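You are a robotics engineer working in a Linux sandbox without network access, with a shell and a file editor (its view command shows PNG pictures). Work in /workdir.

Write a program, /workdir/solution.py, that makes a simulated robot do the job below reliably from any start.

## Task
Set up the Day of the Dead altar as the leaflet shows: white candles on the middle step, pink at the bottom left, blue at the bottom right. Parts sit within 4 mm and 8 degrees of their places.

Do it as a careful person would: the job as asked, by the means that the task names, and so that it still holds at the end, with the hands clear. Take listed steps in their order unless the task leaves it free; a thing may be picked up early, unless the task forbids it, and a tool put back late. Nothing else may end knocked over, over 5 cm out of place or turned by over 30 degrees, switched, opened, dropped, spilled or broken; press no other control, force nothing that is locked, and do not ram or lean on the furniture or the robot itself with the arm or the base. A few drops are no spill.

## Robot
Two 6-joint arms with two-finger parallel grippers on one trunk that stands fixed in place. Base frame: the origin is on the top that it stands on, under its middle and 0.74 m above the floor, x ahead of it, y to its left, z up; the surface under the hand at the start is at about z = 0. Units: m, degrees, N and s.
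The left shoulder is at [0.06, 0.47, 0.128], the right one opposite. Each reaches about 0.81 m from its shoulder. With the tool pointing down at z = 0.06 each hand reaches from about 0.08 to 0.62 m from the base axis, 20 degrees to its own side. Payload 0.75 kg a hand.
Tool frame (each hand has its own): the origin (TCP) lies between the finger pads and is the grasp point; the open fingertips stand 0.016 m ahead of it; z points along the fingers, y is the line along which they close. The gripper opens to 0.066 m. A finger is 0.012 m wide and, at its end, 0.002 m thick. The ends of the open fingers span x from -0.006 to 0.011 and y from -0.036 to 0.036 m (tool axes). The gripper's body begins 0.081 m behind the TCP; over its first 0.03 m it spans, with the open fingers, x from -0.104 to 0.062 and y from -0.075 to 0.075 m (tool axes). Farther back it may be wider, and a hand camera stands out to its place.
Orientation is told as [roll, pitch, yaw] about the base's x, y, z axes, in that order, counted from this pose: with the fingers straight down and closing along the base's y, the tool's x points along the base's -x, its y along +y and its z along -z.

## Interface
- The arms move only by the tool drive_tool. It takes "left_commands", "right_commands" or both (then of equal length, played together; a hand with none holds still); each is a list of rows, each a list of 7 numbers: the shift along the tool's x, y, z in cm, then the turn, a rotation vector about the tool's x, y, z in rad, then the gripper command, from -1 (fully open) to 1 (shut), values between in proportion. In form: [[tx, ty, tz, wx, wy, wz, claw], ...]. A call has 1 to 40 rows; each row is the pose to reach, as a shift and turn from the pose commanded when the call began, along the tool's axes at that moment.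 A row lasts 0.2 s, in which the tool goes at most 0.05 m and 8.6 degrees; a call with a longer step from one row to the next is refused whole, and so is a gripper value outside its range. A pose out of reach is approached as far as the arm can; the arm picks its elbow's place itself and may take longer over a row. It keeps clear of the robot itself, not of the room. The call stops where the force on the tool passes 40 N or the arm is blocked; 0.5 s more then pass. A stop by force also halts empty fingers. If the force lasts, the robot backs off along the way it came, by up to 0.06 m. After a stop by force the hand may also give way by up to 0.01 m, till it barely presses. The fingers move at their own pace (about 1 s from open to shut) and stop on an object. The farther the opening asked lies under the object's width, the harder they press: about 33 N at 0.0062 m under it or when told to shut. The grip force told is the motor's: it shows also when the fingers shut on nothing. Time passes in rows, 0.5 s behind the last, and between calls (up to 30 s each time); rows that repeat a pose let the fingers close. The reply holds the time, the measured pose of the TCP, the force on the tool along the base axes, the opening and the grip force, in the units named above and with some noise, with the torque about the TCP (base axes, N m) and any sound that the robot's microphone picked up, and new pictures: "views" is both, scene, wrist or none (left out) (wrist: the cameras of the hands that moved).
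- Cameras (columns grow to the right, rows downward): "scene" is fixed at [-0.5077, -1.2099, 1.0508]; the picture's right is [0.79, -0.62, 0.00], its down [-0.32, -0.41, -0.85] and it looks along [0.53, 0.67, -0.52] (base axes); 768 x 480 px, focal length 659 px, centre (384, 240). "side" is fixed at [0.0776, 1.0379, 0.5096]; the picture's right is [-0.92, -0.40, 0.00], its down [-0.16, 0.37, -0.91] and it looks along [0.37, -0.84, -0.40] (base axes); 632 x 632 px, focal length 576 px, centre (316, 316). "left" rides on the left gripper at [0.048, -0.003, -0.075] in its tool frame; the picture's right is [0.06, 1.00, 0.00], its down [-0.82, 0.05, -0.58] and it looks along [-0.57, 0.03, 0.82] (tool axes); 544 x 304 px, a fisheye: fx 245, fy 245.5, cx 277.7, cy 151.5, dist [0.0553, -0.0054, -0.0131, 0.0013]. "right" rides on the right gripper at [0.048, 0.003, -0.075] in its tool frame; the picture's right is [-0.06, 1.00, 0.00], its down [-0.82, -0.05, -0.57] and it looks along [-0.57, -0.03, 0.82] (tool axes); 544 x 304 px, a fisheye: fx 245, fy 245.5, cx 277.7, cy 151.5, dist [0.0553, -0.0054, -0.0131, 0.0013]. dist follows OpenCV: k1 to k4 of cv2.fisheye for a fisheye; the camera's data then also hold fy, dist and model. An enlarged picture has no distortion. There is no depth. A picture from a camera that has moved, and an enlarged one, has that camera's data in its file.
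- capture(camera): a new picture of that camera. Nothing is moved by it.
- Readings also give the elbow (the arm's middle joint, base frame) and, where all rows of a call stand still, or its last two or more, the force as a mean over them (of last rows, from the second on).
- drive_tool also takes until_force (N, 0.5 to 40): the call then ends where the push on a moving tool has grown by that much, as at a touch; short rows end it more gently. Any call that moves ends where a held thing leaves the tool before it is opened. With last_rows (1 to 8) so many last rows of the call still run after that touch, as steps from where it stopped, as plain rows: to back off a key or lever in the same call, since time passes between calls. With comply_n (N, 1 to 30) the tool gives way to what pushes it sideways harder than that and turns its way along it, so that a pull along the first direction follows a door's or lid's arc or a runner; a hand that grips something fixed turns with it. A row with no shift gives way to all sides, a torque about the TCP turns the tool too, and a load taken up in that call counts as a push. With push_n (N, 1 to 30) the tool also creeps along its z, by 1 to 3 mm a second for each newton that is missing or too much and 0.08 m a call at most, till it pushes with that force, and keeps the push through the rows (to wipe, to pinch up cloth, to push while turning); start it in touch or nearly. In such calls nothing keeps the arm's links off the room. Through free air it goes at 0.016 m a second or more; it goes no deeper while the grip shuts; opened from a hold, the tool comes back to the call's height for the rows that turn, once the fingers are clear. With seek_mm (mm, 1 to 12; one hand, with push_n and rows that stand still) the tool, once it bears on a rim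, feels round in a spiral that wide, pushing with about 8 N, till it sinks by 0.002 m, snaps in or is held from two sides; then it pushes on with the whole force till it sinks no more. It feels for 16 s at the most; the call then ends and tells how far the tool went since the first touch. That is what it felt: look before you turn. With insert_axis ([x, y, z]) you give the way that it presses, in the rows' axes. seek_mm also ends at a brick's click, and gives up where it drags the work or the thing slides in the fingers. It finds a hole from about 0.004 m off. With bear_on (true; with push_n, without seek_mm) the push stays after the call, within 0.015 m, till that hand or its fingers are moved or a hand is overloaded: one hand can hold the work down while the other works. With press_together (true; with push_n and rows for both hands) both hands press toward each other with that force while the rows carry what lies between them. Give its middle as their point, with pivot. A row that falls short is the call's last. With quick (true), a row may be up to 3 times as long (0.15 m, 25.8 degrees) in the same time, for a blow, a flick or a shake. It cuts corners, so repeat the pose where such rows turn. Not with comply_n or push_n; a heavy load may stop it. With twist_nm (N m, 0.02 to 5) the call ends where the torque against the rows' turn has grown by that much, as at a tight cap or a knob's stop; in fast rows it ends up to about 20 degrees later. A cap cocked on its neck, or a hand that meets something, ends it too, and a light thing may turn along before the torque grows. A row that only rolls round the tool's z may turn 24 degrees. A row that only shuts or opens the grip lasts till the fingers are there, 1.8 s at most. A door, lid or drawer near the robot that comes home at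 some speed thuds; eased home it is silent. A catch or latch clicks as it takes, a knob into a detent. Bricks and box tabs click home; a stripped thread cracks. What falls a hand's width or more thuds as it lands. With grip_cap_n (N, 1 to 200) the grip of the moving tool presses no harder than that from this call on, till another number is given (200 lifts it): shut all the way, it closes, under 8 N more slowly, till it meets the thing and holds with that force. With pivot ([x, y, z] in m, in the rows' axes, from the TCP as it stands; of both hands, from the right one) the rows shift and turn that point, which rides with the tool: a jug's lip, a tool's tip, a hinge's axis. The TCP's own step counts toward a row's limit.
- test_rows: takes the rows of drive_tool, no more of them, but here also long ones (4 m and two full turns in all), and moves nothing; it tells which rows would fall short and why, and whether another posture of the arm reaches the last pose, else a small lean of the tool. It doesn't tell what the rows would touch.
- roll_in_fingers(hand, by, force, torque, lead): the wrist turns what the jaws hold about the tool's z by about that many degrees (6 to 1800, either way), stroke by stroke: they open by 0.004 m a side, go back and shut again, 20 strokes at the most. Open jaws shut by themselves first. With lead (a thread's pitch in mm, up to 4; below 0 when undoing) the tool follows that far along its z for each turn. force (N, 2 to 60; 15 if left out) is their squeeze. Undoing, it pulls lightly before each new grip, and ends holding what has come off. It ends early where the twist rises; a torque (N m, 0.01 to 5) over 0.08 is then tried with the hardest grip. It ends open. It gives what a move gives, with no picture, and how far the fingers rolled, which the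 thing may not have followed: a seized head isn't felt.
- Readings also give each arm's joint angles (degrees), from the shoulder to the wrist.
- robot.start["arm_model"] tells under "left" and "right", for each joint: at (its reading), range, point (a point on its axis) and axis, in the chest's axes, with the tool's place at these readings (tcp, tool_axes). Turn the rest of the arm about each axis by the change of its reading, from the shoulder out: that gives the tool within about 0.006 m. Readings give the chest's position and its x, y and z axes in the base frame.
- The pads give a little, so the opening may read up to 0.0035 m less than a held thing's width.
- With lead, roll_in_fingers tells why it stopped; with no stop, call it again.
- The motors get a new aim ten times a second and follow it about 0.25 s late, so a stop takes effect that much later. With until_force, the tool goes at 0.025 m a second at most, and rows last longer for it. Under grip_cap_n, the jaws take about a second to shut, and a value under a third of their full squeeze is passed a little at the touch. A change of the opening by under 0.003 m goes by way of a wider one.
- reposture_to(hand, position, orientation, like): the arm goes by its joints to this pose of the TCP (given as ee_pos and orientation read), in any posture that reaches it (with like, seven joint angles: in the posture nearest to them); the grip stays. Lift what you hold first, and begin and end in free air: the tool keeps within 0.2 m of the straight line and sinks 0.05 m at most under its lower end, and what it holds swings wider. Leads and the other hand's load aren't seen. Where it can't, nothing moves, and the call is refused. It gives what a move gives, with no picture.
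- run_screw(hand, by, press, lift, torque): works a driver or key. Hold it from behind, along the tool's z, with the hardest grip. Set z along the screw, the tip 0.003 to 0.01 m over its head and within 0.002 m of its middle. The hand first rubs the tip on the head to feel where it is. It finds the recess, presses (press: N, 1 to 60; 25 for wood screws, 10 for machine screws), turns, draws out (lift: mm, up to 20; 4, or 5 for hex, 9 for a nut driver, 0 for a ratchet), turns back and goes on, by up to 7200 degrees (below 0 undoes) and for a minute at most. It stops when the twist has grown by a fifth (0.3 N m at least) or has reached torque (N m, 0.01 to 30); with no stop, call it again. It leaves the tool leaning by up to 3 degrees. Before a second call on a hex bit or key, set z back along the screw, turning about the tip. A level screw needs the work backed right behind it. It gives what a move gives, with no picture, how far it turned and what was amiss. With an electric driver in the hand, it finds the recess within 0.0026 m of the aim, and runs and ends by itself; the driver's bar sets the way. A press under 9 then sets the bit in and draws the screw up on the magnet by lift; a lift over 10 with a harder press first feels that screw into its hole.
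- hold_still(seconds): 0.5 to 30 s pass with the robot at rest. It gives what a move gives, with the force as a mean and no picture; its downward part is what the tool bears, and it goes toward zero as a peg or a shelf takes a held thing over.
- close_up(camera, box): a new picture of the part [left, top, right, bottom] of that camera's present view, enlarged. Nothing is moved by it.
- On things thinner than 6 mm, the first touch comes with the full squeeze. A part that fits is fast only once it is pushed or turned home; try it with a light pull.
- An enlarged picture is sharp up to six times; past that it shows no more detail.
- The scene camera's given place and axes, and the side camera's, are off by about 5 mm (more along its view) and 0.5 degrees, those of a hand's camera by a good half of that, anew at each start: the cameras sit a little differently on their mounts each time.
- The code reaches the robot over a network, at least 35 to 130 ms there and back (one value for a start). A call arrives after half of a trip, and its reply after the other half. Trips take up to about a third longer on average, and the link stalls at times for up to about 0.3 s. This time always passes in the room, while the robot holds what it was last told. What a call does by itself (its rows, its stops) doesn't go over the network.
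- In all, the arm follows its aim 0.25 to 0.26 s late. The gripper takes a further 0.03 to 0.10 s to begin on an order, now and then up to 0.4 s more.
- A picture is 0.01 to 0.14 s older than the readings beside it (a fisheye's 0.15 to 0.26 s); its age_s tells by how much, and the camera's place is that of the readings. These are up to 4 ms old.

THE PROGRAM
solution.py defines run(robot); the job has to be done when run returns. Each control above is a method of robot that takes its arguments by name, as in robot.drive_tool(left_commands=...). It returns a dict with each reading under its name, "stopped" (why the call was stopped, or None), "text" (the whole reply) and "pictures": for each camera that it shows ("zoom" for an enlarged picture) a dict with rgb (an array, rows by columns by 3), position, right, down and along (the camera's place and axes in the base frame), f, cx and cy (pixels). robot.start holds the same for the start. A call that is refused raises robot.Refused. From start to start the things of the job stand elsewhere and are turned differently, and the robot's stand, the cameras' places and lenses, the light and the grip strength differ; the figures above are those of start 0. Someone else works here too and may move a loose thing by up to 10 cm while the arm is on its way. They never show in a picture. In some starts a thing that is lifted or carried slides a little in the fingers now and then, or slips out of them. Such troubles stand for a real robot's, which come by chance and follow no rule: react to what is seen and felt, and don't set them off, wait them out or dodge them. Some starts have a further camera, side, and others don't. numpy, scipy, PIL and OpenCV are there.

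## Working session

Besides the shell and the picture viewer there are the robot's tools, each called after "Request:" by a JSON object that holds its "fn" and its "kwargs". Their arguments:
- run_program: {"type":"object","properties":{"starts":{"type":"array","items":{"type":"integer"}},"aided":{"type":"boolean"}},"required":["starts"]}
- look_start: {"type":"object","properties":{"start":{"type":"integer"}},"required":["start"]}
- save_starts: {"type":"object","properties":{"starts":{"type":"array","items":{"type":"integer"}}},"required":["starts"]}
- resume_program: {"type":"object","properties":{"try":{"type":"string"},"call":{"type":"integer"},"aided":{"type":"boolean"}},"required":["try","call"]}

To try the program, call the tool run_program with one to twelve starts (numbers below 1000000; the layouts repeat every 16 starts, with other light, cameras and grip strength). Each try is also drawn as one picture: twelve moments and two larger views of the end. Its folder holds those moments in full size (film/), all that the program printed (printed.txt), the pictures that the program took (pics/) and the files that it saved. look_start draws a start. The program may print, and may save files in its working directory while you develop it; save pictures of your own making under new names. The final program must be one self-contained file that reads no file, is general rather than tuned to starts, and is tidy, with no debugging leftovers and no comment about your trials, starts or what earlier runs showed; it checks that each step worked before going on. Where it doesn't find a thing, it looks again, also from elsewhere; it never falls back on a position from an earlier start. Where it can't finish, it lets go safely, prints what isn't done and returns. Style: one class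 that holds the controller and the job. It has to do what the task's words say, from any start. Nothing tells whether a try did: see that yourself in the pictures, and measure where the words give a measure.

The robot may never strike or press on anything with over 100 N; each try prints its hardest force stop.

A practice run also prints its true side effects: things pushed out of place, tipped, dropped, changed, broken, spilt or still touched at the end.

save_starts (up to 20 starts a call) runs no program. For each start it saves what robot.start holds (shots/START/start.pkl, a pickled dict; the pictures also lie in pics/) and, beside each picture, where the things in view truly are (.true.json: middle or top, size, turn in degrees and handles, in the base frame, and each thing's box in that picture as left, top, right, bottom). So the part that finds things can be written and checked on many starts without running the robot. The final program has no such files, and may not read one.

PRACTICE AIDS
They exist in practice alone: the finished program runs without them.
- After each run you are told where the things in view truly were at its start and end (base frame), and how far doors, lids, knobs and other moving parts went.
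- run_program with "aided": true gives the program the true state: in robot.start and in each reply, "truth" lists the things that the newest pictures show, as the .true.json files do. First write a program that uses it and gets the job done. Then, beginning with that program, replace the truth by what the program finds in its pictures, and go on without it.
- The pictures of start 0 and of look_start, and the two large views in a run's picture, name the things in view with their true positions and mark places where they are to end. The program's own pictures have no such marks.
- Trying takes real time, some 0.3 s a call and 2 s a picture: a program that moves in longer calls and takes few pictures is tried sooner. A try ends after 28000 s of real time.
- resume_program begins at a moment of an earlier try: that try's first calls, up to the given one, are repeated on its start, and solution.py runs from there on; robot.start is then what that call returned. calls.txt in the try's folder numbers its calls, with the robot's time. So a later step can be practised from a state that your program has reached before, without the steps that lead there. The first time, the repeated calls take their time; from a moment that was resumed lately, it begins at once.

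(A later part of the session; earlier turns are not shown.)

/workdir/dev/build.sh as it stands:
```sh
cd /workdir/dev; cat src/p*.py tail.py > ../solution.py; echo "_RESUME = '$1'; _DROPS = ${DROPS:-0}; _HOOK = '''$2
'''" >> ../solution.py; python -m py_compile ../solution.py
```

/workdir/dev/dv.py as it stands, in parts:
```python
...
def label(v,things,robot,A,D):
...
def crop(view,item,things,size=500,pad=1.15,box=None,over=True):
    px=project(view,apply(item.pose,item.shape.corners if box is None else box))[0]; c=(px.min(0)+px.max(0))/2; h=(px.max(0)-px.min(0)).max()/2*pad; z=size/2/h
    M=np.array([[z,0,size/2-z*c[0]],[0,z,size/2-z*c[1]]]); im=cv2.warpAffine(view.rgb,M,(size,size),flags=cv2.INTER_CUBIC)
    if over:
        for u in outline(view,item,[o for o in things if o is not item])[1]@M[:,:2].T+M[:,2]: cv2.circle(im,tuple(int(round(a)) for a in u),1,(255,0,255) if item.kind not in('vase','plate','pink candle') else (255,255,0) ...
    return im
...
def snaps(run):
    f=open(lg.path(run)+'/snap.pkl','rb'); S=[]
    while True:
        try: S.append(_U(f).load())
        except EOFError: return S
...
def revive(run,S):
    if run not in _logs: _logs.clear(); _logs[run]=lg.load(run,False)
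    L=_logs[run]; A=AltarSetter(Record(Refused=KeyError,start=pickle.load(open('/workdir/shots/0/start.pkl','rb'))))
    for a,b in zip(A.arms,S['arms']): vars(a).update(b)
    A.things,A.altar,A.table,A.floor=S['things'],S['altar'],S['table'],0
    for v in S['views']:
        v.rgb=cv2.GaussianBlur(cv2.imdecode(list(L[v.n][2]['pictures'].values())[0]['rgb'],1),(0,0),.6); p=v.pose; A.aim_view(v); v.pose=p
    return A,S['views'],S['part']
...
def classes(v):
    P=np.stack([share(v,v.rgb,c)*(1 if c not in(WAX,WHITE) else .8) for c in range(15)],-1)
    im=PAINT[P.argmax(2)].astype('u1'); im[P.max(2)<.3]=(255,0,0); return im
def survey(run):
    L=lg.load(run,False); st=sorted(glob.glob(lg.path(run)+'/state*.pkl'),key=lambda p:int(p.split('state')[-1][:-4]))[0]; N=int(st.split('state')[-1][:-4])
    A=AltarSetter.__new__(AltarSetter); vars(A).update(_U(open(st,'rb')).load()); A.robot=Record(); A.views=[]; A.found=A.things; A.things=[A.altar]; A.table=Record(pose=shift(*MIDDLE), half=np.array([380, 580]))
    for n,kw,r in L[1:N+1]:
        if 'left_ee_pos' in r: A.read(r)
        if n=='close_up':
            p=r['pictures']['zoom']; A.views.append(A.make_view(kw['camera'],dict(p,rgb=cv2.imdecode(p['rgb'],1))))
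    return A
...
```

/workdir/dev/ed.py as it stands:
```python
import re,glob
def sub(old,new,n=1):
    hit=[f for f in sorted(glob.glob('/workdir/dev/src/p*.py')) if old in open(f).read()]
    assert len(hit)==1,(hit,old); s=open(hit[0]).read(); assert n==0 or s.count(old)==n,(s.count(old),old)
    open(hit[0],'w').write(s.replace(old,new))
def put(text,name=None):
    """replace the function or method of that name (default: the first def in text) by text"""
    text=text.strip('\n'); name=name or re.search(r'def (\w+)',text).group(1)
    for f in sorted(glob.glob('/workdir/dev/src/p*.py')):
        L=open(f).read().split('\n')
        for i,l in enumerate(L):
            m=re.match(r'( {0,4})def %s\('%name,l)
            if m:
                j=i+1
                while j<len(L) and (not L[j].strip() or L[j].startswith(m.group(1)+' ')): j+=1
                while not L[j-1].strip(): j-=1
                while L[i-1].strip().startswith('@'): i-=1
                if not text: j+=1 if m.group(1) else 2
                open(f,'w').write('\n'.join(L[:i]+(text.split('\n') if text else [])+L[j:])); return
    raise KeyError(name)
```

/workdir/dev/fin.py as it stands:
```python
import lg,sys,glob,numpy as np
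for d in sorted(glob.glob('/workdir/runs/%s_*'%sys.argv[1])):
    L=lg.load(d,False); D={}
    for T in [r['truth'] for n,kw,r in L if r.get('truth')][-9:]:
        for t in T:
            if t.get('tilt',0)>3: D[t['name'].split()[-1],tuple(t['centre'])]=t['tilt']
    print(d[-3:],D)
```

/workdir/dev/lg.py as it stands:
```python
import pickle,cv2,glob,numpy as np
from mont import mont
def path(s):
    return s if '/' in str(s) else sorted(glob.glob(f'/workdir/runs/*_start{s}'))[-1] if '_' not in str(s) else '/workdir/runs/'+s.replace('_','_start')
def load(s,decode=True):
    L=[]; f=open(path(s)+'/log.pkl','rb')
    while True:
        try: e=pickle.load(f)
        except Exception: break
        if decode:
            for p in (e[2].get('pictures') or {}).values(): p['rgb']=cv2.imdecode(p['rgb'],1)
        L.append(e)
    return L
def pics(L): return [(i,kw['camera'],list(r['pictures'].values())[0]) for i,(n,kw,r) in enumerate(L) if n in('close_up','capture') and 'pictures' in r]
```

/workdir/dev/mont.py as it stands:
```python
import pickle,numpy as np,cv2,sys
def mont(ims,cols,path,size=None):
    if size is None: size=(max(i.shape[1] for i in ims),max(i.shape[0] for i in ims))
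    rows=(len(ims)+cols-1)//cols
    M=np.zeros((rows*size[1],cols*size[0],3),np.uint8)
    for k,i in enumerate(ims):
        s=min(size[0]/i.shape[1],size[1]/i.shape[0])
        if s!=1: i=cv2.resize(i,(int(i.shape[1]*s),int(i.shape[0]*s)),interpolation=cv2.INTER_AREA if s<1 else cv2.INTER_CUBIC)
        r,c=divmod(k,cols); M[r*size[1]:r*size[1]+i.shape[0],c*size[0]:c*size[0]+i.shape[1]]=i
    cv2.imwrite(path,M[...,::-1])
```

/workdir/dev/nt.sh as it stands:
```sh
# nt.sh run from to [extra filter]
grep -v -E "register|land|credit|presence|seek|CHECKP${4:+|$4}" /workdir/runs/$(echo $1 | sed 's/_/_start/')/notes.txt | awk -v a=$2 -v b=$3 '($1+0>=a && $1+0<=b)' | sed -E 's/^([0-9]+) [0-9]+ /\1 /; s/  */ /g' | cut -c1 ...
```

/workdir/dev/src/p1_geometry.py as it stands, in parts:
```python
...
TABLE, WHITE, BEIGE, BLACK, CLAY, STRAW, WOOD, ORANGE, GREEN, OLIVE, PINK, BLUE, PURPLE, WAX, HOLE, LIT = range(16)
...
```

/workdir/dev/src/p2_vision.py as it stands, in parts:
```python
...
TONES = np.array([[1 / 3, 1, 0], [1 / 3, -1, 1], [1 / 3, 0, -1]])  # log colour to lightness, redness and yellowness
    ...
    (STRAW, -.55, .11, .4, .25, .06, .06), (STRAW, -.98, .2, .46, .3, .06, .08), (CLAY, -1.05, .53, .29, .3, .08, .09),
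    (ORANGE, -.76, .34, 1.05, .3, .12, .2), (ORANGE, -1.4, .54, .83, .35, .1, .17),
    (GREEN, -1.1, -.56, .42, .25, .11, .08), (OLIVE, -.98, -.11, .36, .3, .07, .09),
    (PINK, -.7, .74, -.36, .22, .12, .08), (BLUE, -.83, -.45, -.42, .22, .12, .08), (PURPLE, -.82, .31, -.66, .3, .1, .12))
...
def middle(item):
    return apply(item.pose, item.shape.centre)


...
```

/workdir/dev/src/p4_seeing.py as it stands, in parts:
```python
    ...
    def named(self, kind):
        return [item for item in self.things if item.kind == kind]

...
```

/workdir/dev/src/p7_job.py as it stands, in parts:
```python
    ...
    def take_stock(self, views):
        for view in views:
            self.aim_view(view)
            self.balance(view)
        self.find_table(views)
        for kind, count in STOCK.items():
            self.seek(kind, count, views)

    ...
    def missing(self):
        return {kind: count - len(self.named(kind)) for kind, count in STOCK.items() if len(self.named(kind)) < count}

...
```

Request:
{"fn": "resume_program", "kwargs": {"try": "018_start53", "call": 468, "aided": true}}

```text
start 53: the program crashed; ended at 1374 s after 0 calls; force stops 0; side effects: none; picture: runs/019_start53/film.png
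truly, at the start (base frame, m): wooden cross middle [0.575, -0.126, 0.084], turned -96.0 degrees; clay candlestick middle [0.385, 0.576, 0.022], turned 71.0 degrees; altar candle middle [0.507, -0.044, 0.052], turned -96.0 degrees; clay candlestick middle [0.384, 0.43, 0.022], turned 96.0 degrees; altar candle middle [0.497, -0.144, 0.052], turned -96.0 degrees; clay candlestick middle [0.5, 0.275, 0.022], turned 90.0 degrees; altar candle middle [0.492, -0.193, 0.052], turned -96.0 degrees; clay candlestick middle [0.165, 0.363, 0.022], turned -25.0 degrees; altar candle middle [0.502, -0.094, 0.052], turned -96.0 degrees; bud vase middle [0.399, 0.339, 0.029], turned -29.0 degrees; paper marigold middle [0.189, -0.248, 0.014], turned 142.0 degrees; bud vase middle [0.21, 0.524, 0.029], turned 176.0 degrees; paper marigold middle [0.203, -0.127, 0.014], turned 88.0 degrees; cane arch middle [0.482, 0.473, 0.117], turned -87.0 degrees; vine ring middle [0.134, 0.26, 0.008], turned 178.0 degrees; gourd bowl middle [0.31, -0.367, 0.021], turned 169.0 degrees
truly, at the end (base frame, m): wooden cross middle [0.41, 0.12, 0.136], turned 89.0 degrees; clay candlestick middle [0.326, 0.214, 0.081], turned 22.0 degrees; altar candle middle [0.289, -0.039, 0.071], turned -27.0 degrees; clay candlestick middle [0.326, 0.025, 0.081], turned 79.0 degrees; altar candle middle [0.326, 0.214, 0.127], turned -31.0 degrees; clay candlestick middle [0.231, -0.016, 0.049], turned -15.0 degrees; altar candle middle [0.222, 0.149, 0.039], turned 178.0 degrees; clay candlestick middle [0.231, 0.256, 0.049], turned -71.0 degrees; altar candle middle [0.502, -0.094, 0.052], turned -96.0 degrees; bud vase middle [0.403, 0.05, 0.12], turned 30.0 degrees; paper marigold middle [0.403, 0.05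, 0.157], turned 116.0 degrees; bud vase middle [0.402, 0.19, 0.12], turned -79.0 degrees; paper marigold middle [0.401, 0.191, 0.157], turned 113.0 degrees; cane arch middle [0.44, 0.12, 0.169], turned -90.0 degrees; vine ring middle [0.325, 0.12, 0.067], turned 163.0 degrees; gourd bowl middle [0.325, 0.12, 0.088], turned -70.0 degrees
Traceback (most recent call last):
  File "solution.py", line 1802, in run
    t = _time.time(); cv2.setNumThreads(1); proxy = _Proxy(robot)
                                                    ~~~~~~^^^^^^^
  File "solution.py", line 1751, in __init__
    self._f = open('log.pkl', 'wb'); self._put('start', {}, robot.start); self.fuse = 1e9; self.rng = np.random.default_rng(int(robot.start['pictures']['scene']['rgb'].sum())); self.n = 0; self.truth = robot.start.get('truth')
                                                                                                                                ~~~~~~~~~~~~~~~~~~~~~~~^^^^^^^^^
KeyError: 'scene'
```

```bash
cd /workdir/dev; sed -i "s/int(robot.start\['pictures'\]\['scene'\]\['rgb'\].sum())/sum(int(p['rgb'].sum()) for p in (robot.start.get('pictures') or {}).values())/" tail.py
sh build.sh /workdir/runs/018_start53/state468.pkl '
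A.things=[t for t in A.things if not (t.kind=="white candle" and t.pose[2,2]<.9)]
for t in A.tasks: t.tries=0
A.review(np.array([280,30,20.]))
for c in [t for t in A.things if family(t.kind)=="candle" and t.pose[2,2]<.9]:
    for A.whim in (0,1,2,2,3,3): A.find_tip(c)
'
```

```text
(no output)
```

Request:
{"fn": "resume_program", "kwargs": {"try": "018_start53", "call": 468, "aided": true}}

```text
start 53: the program ran to its end; ended at 1994 s after 220 calls; force stops 0; side effects: none; picture: runs/020_start53/film.png
truly, at the start (base frame, m): wooden cross middle [0.575, -0.126, 0.084], turned -96.0 degrees; clay candlestick middle [0.385, 0.576, 0.022], turned 71.0 degrees; altar candle middle [0.507, -0.044, 0.052], turned -96.0 degrees; clay candlestick middle [0.384, 0.43, 0.022], turned 96.0 degrees; altar candle middle [0.497, -0.144, 0.052], turned -96.0 degrees; clay candlestick middle [0.5, 0.275, 0.022], turned 90.0 degrees; altar candle middle [0.492, -0.193, 0.052], turned -96.0 degrees; clay candlestick middle [0.165, 0.363, 0.022], turned -25.0 degrees; altar candle middle [0.502, -0.094, 0.052], turned -96.0 degrees; bud vase middle [0.399, 0.339, 0.029], turned -29.0 degrees; paper marigold middle [0.189, -0.248, 0.014], turned 142.0 degrees; bud vase middle [0.21, 0.524, 0.029], turned 176.0 degrees; paper marigold middle [0.203, -0.127, 0.014], turned 88.0 degrees; cane arch middle [0.482, 0.473, 0.117], turned -87.0 degrees; vine ring middle [0.134, 0.26, 0.008], turned 178.0 degrees; gourd bowl middle [0.31, -0.367, 0.021], turned 169.0 degrees
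truly, at the end (base frame, m): wooden cross middle [0.41, 0.12, 0.136], turned 89.0 degrees; clay candlestick middle [0.326, 0.214, 0.081], turned 22.0 degrees; altar candle middle [0.326, 0.025, 0.127], turned 4.0 degrees; clay candlestick middle [0.325, 0.025, 0.081], turned 79.0 degrees; altar candle middle [0.326, 0.214, 0.127], turned -31.0 degrees; clay candlestick middle [0.231, -0.015, 0.049], turned -15.0 degrees; altar candle middle [0.229, 0.256, 0.095], turned 139.0 degrees; clay candlestick middle [0.23, 0.256, 0.049], turned -72.0 degrees; altar candle middle [0.231, -0.015, 0.095], turned -60.0 degrees; bud vase middle [0.403, 0.05, 0.12], turned 30.0 degrees; paper marigold middle [0.403, 0.05, 0.157], turned 116.0 degrees; bud vase middle [0.403, 0.19, 0.12], turned -79.0 degrees; paper marigold middle [0.402, 0.191, 0.157], turned 114.0 degrees; cane arch middle [0.44, 0.12, 0.169], turned -90.0 degrees; vine ring middle [0.325, 0.12, 0.067], turned 163.0 degrees; gourd bowl middle [0.325, 0.12, 0.088], turned -70.0 degrees
real 415 cpu 87
```

```bash
cd /workdir/dev; sh nt.sh 020_53 0 400 "dipped|lowered|at grasp|width|recheck|before grasp|measure"; python fin.py 020
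```

```text
10 tip [1. 1. 0.85 0.83] [0.07 1. 0.07] -0.06
14 tip [1. 0.89 0.85 0.84] [0.07 1. 0.07] -0.07
18 tip [1. 0.87 0.83 0.82] [0.07 1. 0.07] -0.07
22 tip [0.98 0.99 0.82 0.82] [0.07 1. 0.07] -0.07
26 tip [1. 1. 0.83 0.83] [0.07 1. 0.07] -0.07
30 tip [1. 1. 0.86 0.82] [0.07 1. 0.07] -0.07
34 tip [0.91 0.87 0.83 0.99] [ 0.47 0.88 -0. ] -0.01
38 tip [0.99 0.71 0.85 0.89] [-0.47 -0.88 0. ] 0.00
42 tip [0.99 0.99 0.84 0.87] [-0.47 -0.88 0. ] 0.00
46 tip [0.98 0.77 0.86 0.87] [-0.47 -0.88 0.01] 0.00
50 tip [0.97 0.76 0.84 0.84] [-0.47 -0.88 0.01] -0.00
54 tip [0.99 0.74 0.84 0.89] [-0.47 -0.88 0.01] -0.01
54 SEARCH {'cross': 1, 'marigold': 1}
87 move marigold left -27.72 [400.33 196.29 157.17] to [402.11 192.33 103. ] tilt 60.00 open 25
102 sunk 3.39 marigold
106 placed 0.74 [0.17 0.77 1. ] [-0.01 -2.25 -0.1 ] [0.68 0.74 0.75 0.78] marigold
112 tip [1. 0.83 0.87 0.88] [-0.47 -0.88 0. ] 0.01
112 move white candle right -18.06 [289.98 -37.05 71.18] to [325.62 27.1 81. ] tilt 70.00 open 34
128 placed 0.64 [0.62 0.15 0.72] [-0.19 0.11 -0.08] [0.64 0.64] white candle
134 tip [1. 1. 0.83 0.82] [0.07 1. 0.07] -0.06
134 move pink candle left -29.91 [222.62 151.2 38.56] to [229.92 256.81 49. ] tilt 80.00 open 34
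155 placed 1.00 [-0.38 1.1 0.54] [-0.15 -0.16 0.08] [1.] pink candle
155 move blue candle right -13.15 [503.38 -91.67 52.67] to [230.74 -13.19 49. ] tilt 20.00 open 34
171 placed 0.99 [1.69 0.1 0.7 ] [-0.47 0.2 0.41] [0.99] blue candle
171 move plate right -21.93 [ 332.13 -142.55 10.8 ] to [230.33 121.81 27. ] tilt 41.03 open 20
189 placed 0.98 [-0.62 1.46 0.47] [-0.17 0.41 0.23] [0.98] plate
189 move tamal left -22.59 [281.92 323.2 12.13] to [230.33 121.81 37. ] tilt 20.00 open 50
208 placed 0.93 [1.64 0.71 0.63] [-0.26 0.11 -0.26] [0.93] tamal
220 UNDONE []
t53 {}
```

View /workdir/runs/020_start53/film.png

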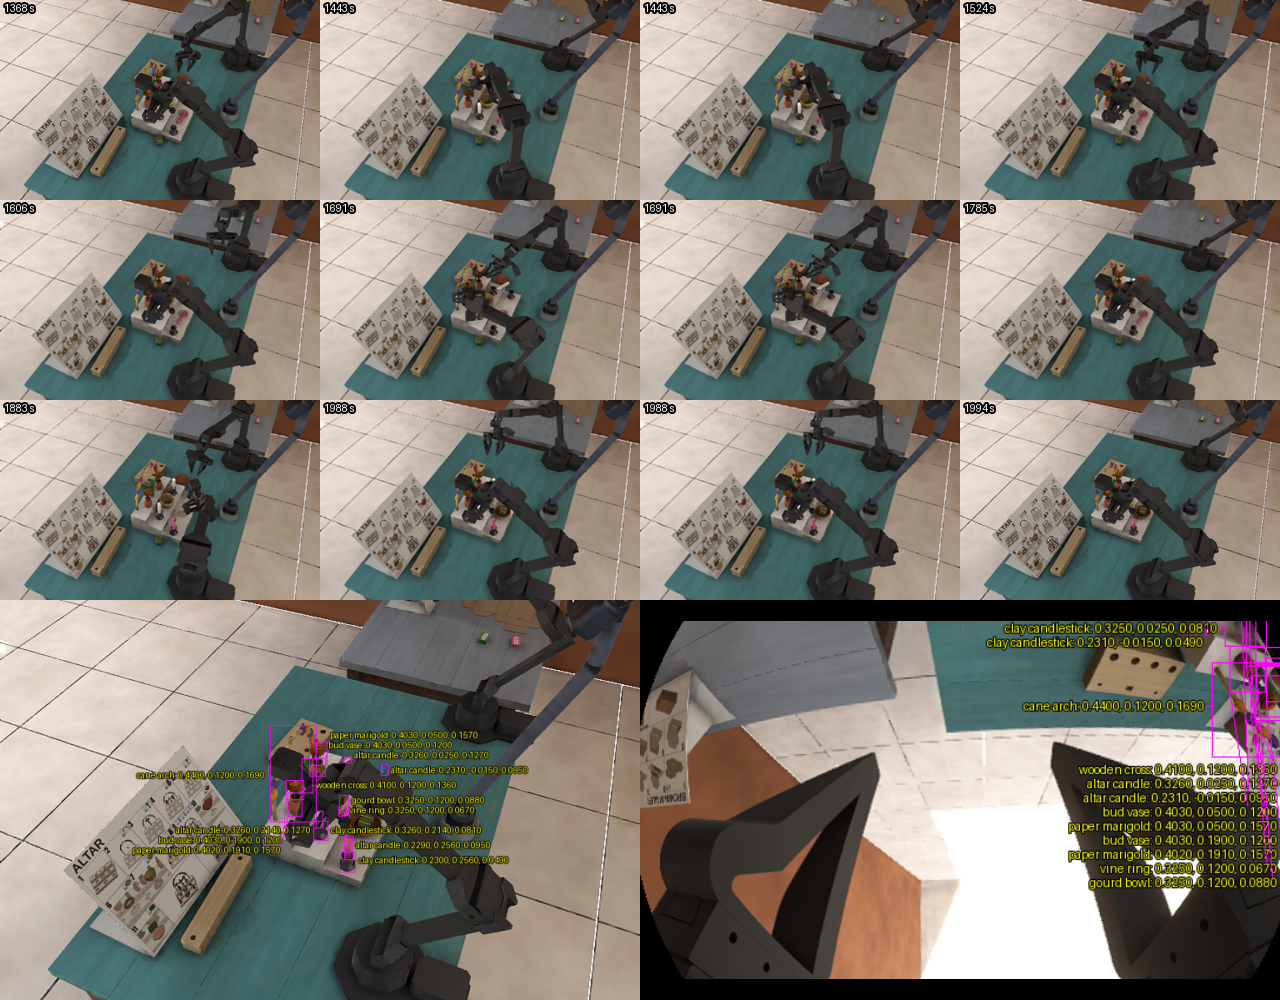

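```bash
cd /workdir/dev; awk '$1<10' ../runs/020_start53/notes.txt | grep -E "register|recheck|credit|seek" | cut -c1-150 | grep -E "register|cross|marig|seek"; awk '$1>54 && $1<88' ../runs/020_start53/notes.txt | grep seek; cat > /tmp/t.py <<'EOF'
from dv import *
ims=[]
for S in snaps('020_53'):
    if S['n']<10 and S['part'] is not None and S['part'].kind in('cross','marigold'):
        A,V,p=revive('020_53',S); ims+=([crop(v,p,A.things,300,1.5) for v in V]+[np.zeros((300,300,3),'u1')]*3)[:3]
mont(ims,3,'/tmp/a.png')
EOF
python - < /tmp/t.py
```

```text
2 1382    register left 0.72 [-0.09 -0.17  0.26  0.01  0.02  0.04]
4 1389    register left 0.59 [-0.1  -0.   -0.38  0.04 -0.01  0.01]
7 1398    register right 0.75 [-0.6   0.67 -0.19  0.02  0.06 -0.01]
8 1402   recheck 0.49 [0.29 0.19 0.31] [-0.28  0.22  1.27] [0.49 0.49 0.5  0.51] cross
8 1402    credit 0.29 cross
8 1402   recheck 0.46 [ 0.48  0.08 -1.45] [ 0.12  0.1  -0.13] [0.46 0.46 0.46 0.46] marigold
8 1402    credit 0.25 marigold
8 1402   recheck 0.91 [-0.07  0.23  0.22] [0.41 0.56 0.07] [0.91] marigold
8 1402    credit 0.91 marigold
8 1402   seek cross 1 [0.46 0.34 0.29 0.25 0.2  0.19 0.17 0.17]
8 1402   seek white candle 1 [0.81 0.56 0.48 0.41 0.38 0.32 0.29 0.29]
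8 1402   seek marigold 1 [0.36 0.32 0.21 0.09 0.08 0.05 0.05 0.02]
87 1636   seek cross 1 [ 0.75  0.53  0.36 -0.02 -0.07 -0.1  -0.23 -0.25]
87 1636   seek marigold 1 [0.83 0.72 0.41 0.36 0.35 0.34 0.31 0.26]
```

View /tmp/a.png

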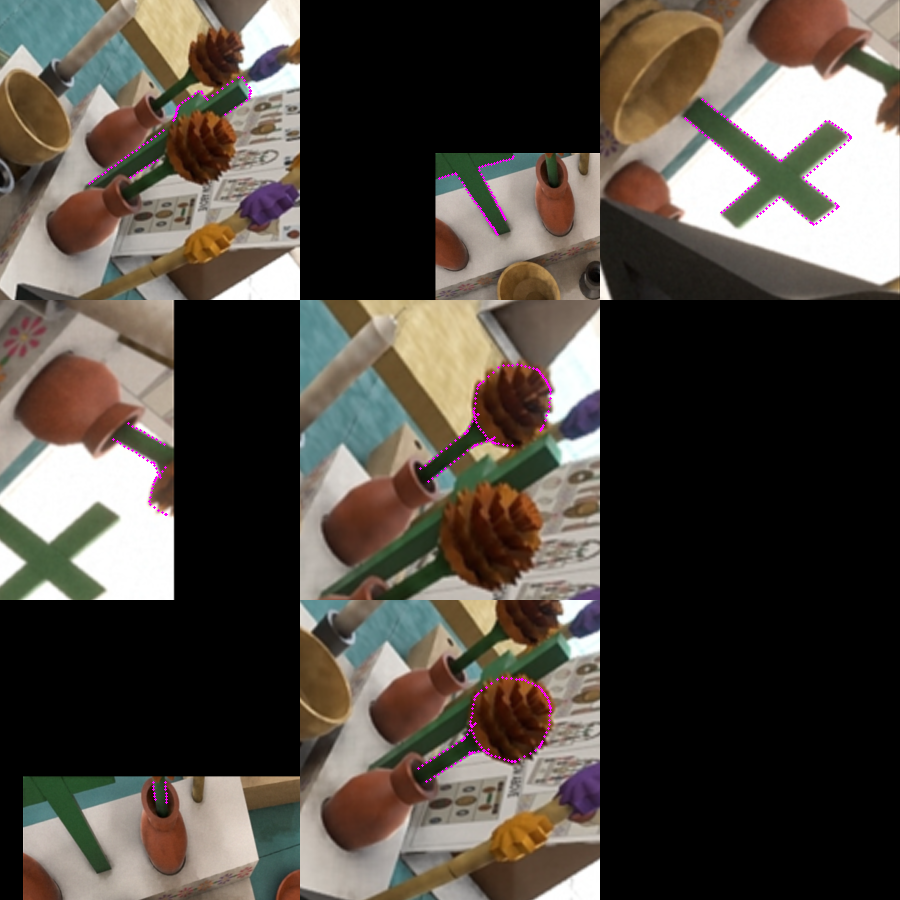

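```bash
cd /workdir/dev; cat > /tmp/t.py <<'EOF'
from dv import *
ims=[]
for S in snaps('020_53'):
    if S['n']<10 and S['part'] is not None and S['part'].kind in('cross',):
        A,V,p=revive('020_53',S)
        for v in V:
            D={}; label(v,A.things,v.robot,A,D); print(v.camera,v.n,v.white@TONES,np.exp(v.white)-10,{k:np.median(np.vstack(x),0).round(2).tolist() for k,x in D.items() if len(np.vstack(x))>10 and k[0] in('cross','marigold','altar','table','vase')})
            ims+=[cv2.resize(x,None,fx=.7,fy=.7,interpolation=cv2.INTER_AREA) for x in (v.rgb,classes(v))]
mont(ims,2,'/tmp/a.png')
EOF
python - < /tmp/t.py
```

```text
right 7 [5.39 0.05 0.03] [217.56 207.27 199.91] {('table', 0): [-0.64, -0.41, -0.03], ('altar', 1): [-0.27, 0.0, 0.03], ('cross', 8): [-1.42, -0.37, 0.33], ('vase', 4): [-1.22, 0.5, 0.27], ('marigold', 7): [-1.79, 0.59, 0.49]}
left 2 [5.32 0.07 0.06] [208.88 194.76 183.06] {('table', 0): [-0.57, -0.43, -0.03], ('altar', 1): [-0.16, 0.01, 0.01], ('cross', 8): [-1.2, -0.6, 0.45], ('vase', 4): [-1.09, 0.54, 0.31], ('marigold', 8): [-1.25, -0.44, 0.43]}
left 4 [5.21 0.06 0.06] [183.99 172.41 161.53] {('table', 0): [-0.6, -0.42, -0.03], ('altar', 1): [-0.23, 0.02, 0.01], ('cross', 8): [-0.72, -0.3, 0.31], ('vase', 4): [-0.82, 0.48, 0.23], ('marigold', 8): [-0.9, -0.16, 0.3]}
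```

View /tmp/a.png

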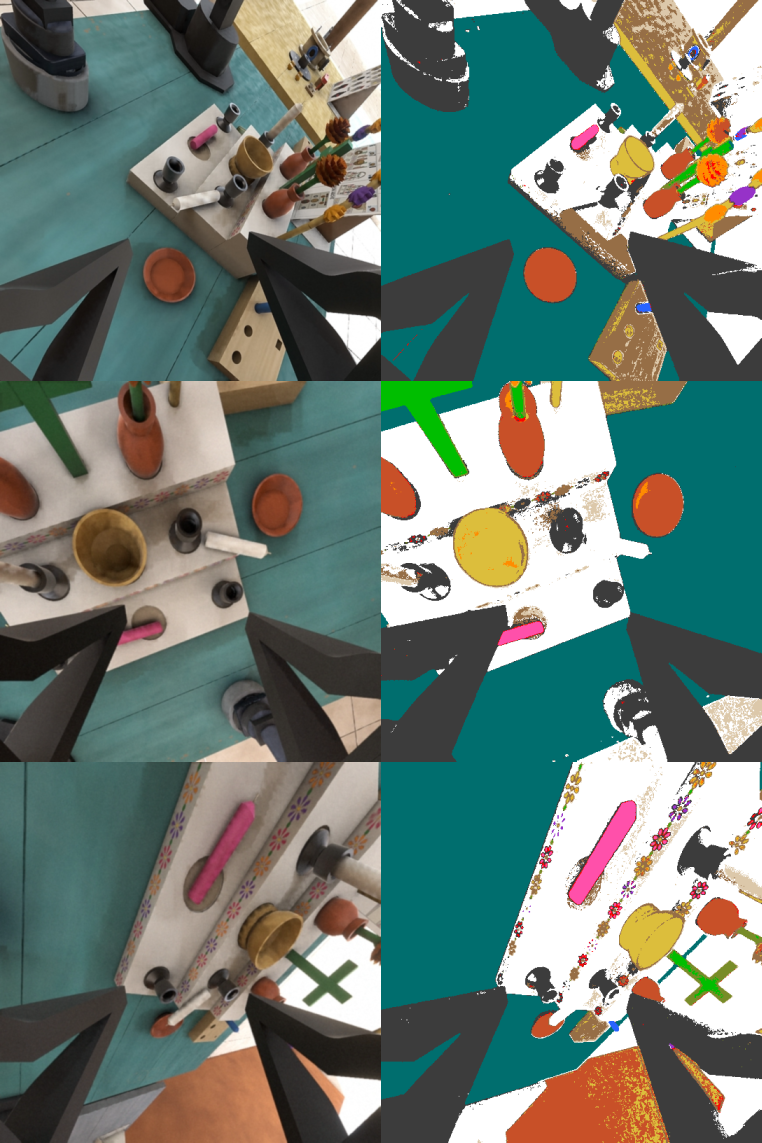

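```bash
cd /workdir/dev; cat > /tmp/e.py <<'EOF'
from ed import *
sub('''(ORANGE, -1.4, .54, .83, .35, .1, .17),
    (GREEN, -1.1, -.56, .42, .25, .11, .08), ''','''(ORANGE, -1.4, .54, .83, .35, .1, .17), (ORANGE, -1.8, .58, .56, .25, .1, .12),
    (GREEN, -1.1, -.56, .42, .25, .11, .08), (GREEN, -1, -.36, .33, .4, .07, .07), ''')
EOF
python - < /tmp/e.py; ls ../runs/018_start55 | grep state | sort -V | head -4 | tr '\n' ' '; ls ../runs/017_start39 | grep state | sort -V | head -5 | tr '\n' ' '
sh build.sh /workdir/runs/018_start55/state76.pkl '
A.review(np.array([500,160,20.]))
A.tasks=A.tasks[:2]
'
```

```text
state58.pkl state106.pkl state136.pkl state169.pkl state58.pkl state135.pkl state166.pkl state200.pkl state230.pkl 
```

```bash
cd /workdir/dev; sh build.sh /workdir/runs/018_start55/state106.pkl '
A.tasks=A.tasks[:2]
'
```

```text
(no output)
```

Request:
{"fn": "resume_program", "kwargs": {"try": "018_start55", "call": 106, "aided": true}}

```text
start 55: the program ran to its end; ended at 562 s after 94 calls; force stops 0; side effects: none; picture: runs/021_start55/film.png
truly, at the start (base frame, m): wooden cross middle [0.552, -0.365, 0.084], turned -86.0 degrees; clay candlestick middle [0.146, 0.252, 0.022], turned 54.0 degrees; altar candle middle [0.473, -0.295, 0.052], turned -86.0 degrees; clay candlestick middle [0.148, 0.35, 0.022], turned -149.0 degrees; altar candle middle [0.479, -0.395, 0.052], turned -86.0 degrees; clay candlestick middle [0.276, 0.181, 0.022], turned 69.0 degrees; altar candle middle [0.482, -0.445, 0.052], turned -86.0 degrees; clay candlestick middle [0.406, 0.473, 0.022], turned -127.0 degrees; altar candle middle [0.476, -0.345, 0.052], turned -86.0 degrees; bud vase middle [0.062, 0.244, 0.029], turned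 23.0 degrees; paper marigold middle [0.562, -0.196, 0.014], turned 176.0 degrees; bud vase middle [0.389, 0.191, 0.029], turned 52.0 degrees; paper marigold middle [0.364, -0.379, 0.014], turned 149.0 degrees; cane arch middle [0.523, 0.322, 0.117], turned -97.0 degrees; vine ring middle [0.641, -0.077, 0.008], turned 155.0 degrees; gourd bowl middle [0.251, -0.347, 0.021], turned -50.0 degrees
truly, at the end (base frame, m): wooden cross middle [0.46, -0.03, 0.136], turned -89.0 degrees; clay candlestick middle [0.146, 0.252, 0.022], turned 54.0 degrees; altar candle middle [0.473, -0.295, 0.052], turned -86.0 degrees; clay candlestick middle [0.148, 0.35, 0.022], turned -149.0 degrees; altar candle middle [0.479, -0.395, 0.052], turned -86.0 degrees; clay candlestick middle [0.276, 0.181, 0.022], turned 69.0 degrees; altar candle middle [0.482, -0.445, 0.052], turned -86.0 degrees; clay candlestick middle [0.406, 0.473, 0.022], turned -127.0 degrees; altar candle middle [0.476, -0.345, 0.052], turned -86.0 degrees; bud vase middle [0.062, 0.244, 0.029], turned 23.0 degrees; paper marigold middle [0.574, -0.197, 0.014], turned 179.0 degrees; bud vase middle [0.389, 0.191, 0.029], turned 52.0 degrees; paper marigold middle [0.364, -0.379, 0.014], turned 149.0 degrees; cane arch middle [0.49, -0.03, 0.169], turned -90.0 degrees; vine ring middle [0.641, -0.077, 0.008], turned 155.0 degrees; gourd bowl middle [0.251, -0.347, 0.021], turned -50.0 degrees
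real 170 cpu 32
```

```bash
cd /workdir/dev; sh nt.sh 021_55 0 400 "dipped|lowered|at grasp|recheck"; python fin.py 021; sh build.sh /workdir/runs/017_start39/state135.pkl '
A.tasks=A.tasks[:2]
'
```

```text
0 SEARCH {'arch': 1}
30 move arch left -26.13 [549.77 167.29 65.53] to [490.99 -29.36 58. ] tilt 104.77 open 27
33 before grasp 0.77 [0.26 0.08 0.37] [ 0.16 -0.29 -0.19] [0.77 0.81 0.82 0.79] arch
35 width 8.80 11
39 measure 0.80 [ 0.52 0.84 -0.3 -4.02 0.92 -0.88] [0.31 0.5 0.8 0.75]
54 measure 0.77 [ 0.49 -0.04 -0.67 0.13 -0.14 -0.11] [0.77 0.8 0.8 0.79]
54 sunk 1.46 arch
58 placed 0.70 [-0.01 -0.17 -0.59] [ 0.01 0.07 -0.25] [0.7 0.69 0.69 0.69] arch
58 move cross right -18.92 [ 554.12 -364.04 83.23] to [460.99 -29.44 58. ] tilt 40.00 open 32
62 before grasp 0.98 [ 0.81 0.76 -1.3 ] [-0.47 0.71 0.39] [0.98] cross
64 width 15.20 16
68 measure 0.86 [ 0.6 -0.22 -1.32 0.87 -0.86 0.48] [0.86]
78 measure 0.82 [-0.73 -0. -1.03 -0.44 0.1 -0.31] [0.82]
78 sunk 0.73 cross
82 placed 0.98 [ 0.11 0.38 -0.05] [-0.02 0.1 0.85] [0.98] cross
94 UNDONE []
t55 {('marigold', (0.574, -0.197, 0.014)): 80, ('marigold', (0.364, -0.379, 0.014)): 80}
```

Request:
{"fn": "resume_program", "kwargs": {"try": "017_start39", "call": 135, "aided": true}}

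```text
start 39: the program ran to its end; ended at 632 s after 95 calls; force stops 0; side effects: none; picture: runs/022_start39/film.png
truly, at the start (base frame, m): wooden cross middle [0.552, -0.365, 0.084], turned -86.0 degrees; clay candlestick middle [0.146, 0.252, 0.022], turned 54.0 degrees; altar candle middle [0.472, -0.295, 0.052], turned -86.0 degrees; clay candlestick middle [0.148, 0.35, 0.022], turned -149.0 degrees; altar candle middle [0.479, -0.395, 0.052], turned -86.0 degrees; clay candlestick middle [0.276, 0.181, 0.022], turned 69.0 degrees; altar candle middle [0.482, -0.445, 0.052], turned -86.0 degrees; clay candlestick middle [0.406, 0.473, 0.022], turned -127.0 degrees; altar candle middle [0.476, -0.345, 0.052], turned -86.0 degrees; bud vase middle [0.062, 0.244, 0.029], turned 23.0 degrees; paper marigold middle [0.562, -0.196, 0.014], turned 176.0 degrees; bud vase middle [0.389, 0.191, 0.029], turned 52.0 degrees; paper marigold middle [0.364, -0.379, 0.014], turned 149.0 degrees; cane arch middle [0.523, 0.322, 0.117], turned -97.0 degrees; vine ring middle [0.641, -0.077, 0.008], turned 155.0 degrees; gourd bowl middle [0.251, -0.347, 0.021], turned -50.0 degrees
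truly, at the end (base frame, m): wooden cross middle [0.46, -0.03, 0.136], turned -90.0 degrees; clay candlestick middle [0.146, 0.252, 0.022], turned 54.0 degrees; altar candle middle [0.472, -0.295, 0.052], turned -86.0 degrees; clay candlestick middle [0.148, 0.35, 0.022], turned -149.0 degrees; altar candle middle [0.479, -0.395, 0.052], turned -86.0 degrees; clay candlestick middle [0.276, 0.181, 0.022], turned 69.0 degrees; altar candle middle [0.482, -0.445, 0.052], turned -86.0 degrees; clay candlestick middle [0.406, 0.473, 0.022], turned -127.0 degrees; altar candle middle [0.476, -0.345, 0.052], turned -86.0 degrees; bud vase middle [0.062, 0.244, 0.029], turned 23.0 degrees; paper marigold middle [0.582, -0.304, 0.014], turned -7.0 degrees; bud vase middle [0.389, 0.191, 0.029], turned 52.0 degrees; paper marigold middle [0.364, -0.379, 0.014], turned 149.0 degrees; cane arch middle [0.49, -0.03, 0.169], turned -90.0 degrees; vine ring middle [0.641, -0.075, 0.008], turned 156.0 degrees; gourd bowl middle [0.251, -0.347, 0.021], turned -50.0 degrees
real 202 cpu 44
```

```bash
cd /workdir/dev; sh nt.sh 022_39 0 400 "dipped|lowered|at grasp|recheck"; python fin.py 022
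```

```text
0 SEARCH {'arch': 1}
31 move arch right -42.02 [574.12 -13.01 64.59] by the other hand
34 before grasp 0.78 [-0.06 -0.16 0.05] [-0. 0.08 0.13] [0.78 0.77 0.78 0.77] arch
36 width 10.00 11
43 measure 0.81 [-0.41 -0.37 0.48 1.99 0.47 -1.29] [0.81]
45 width 9.60 11
48 deliver arch left [491.4 -29.02 58. ]
52 measure 0.75 [-1.04 0.03 0.61 -0.36 -0.34 0.35] [0.75 0.78 0.78 0.79]
58 measure 0.82 [ 0.1 0.07 0.01 0.46 0.45 -0.09] [0.82]
58 sunk 1.39 arch
62 placed 0.84 [-0.39 -0.37 -0.94] [-0.05 -0.01 -0.14] [0.84] arch
62 move cross right -18.95 [ 554.73 -363.49 83.11] to [461.4 -29.09 58. ] tilt 40.00 open 32
65 before grasp 0.99 [ 0.4 0.03 -0.59] [-0.23 0.82 0.25] [0.99] cross
67 width 15.20 16
68 route right 32 4 [23.61 29.69]
71 measure 0.91 [ 0.71 -0.19 -1.49 0.84 -0.72 0.25] [0.91]
79 measure 0.86 [-0.24 -0. -0.39 -0.69 0.29 -0.18] [0.86]
79 sunk 0.46 cross
83 placed 0.97 [-0.29 0.16 -0.42] [0.02 0.05 0.4 ] [0.97] cross
95 UNDONE []
t39 {('marigold', (0.582, -0.304, 0.014)): 80, ('marigold', (0.364, -0.379, 0.014)): 80}
```

```bash
cd /workdir/dev; cat > sv.py <<'EOF'
from dv import *
for run in sys.argv[1:]:
    A=survey(run); t=time.time(); Q={}
    A.robot=Record(note=lambda A,*a: Q.__setitem__(a[1],(a[2],a[3])) if a[0]=='  seek' else None)
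    A.take_stock(A.views); worst=max((min([norm(middle(f)-middle(x)) for x in A.named(f.kind)]+[999]),f.kind) for f in A.found if f.kind!='leaflet')
    low={k:q[max(n-1,0):n+1].round(2).tolist() for k,(n,q) in Q.items() if len(q)<n or q[n-1]<.6 or (len(q)>n and q[n]>q[n-1]-.15 and k not in('cross','arch','leaflet','block','rack'))}
    print(run,'%.0fs'%(time.time()-t),A.missing(),'%.1f %s'%worst,low,flush=True)
EOF
R=$(ls ../runs | grep -E '^01[678]' | sed 's/start//'); (python sv.py $(echo "$R" | awk 'NR%2') > /tmp/o1 2>&1 &  python sv.py $(echo "$R" | awk '!(NR%2)') > /tmp/o2 2>&1; wait); cat /tmp/o1 /tmp/o2
```

```text
Still running in the background as job /tmp/bash_jobs.1000/52e2e62bcf4a (pid 8122).
```

```bash
cat /tmp/o1 /tmp/o2; uptime
```

```text
016_32 68s {} 0.6 marigold {}
016_35 64s {} 0.6 blue candle {}
016_37 82s {} 0.7 blue candle {}
016_41 57s {} 0.4 vase {}
016_44 59s {} 0.5 candlestick {}
016_46 58s {} 0.3 marigold {}
017_32 60s {} 0.9 marigold {}
017_36 67s {} 77.2 marigold {'marigold': [0.49, 0.38]}
017_38 62s {} 0.3 blue candle {}
016_34 58s {} 1.0 marigold {}
016_36 71s {} 77.4 marigold {'marigold': [0.45, 0.37]}
016_38 72s {} 0.8 blue candle {}
016_42 49s {} 18.1 marigold {'arch': [0.58, 0.57], 'marigold': [0.42, 0.39]}
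016_45 48s {} 0.5 marigold {}
016_47 58s {} 0.6 white candle {'arch': [0.58, 0.57], 'marigold': [0.75, 0.64]}
017_33 53s {} 0.4 rack {}
017_37 66s {} 0.5 white candle {}
017_39 77s {} 0.3 candlestick {'arch': [0.57, 0.57]}
 23:07:19 up  9:01,  0 users,  load average: 2.02, 1.77, 1.01
```

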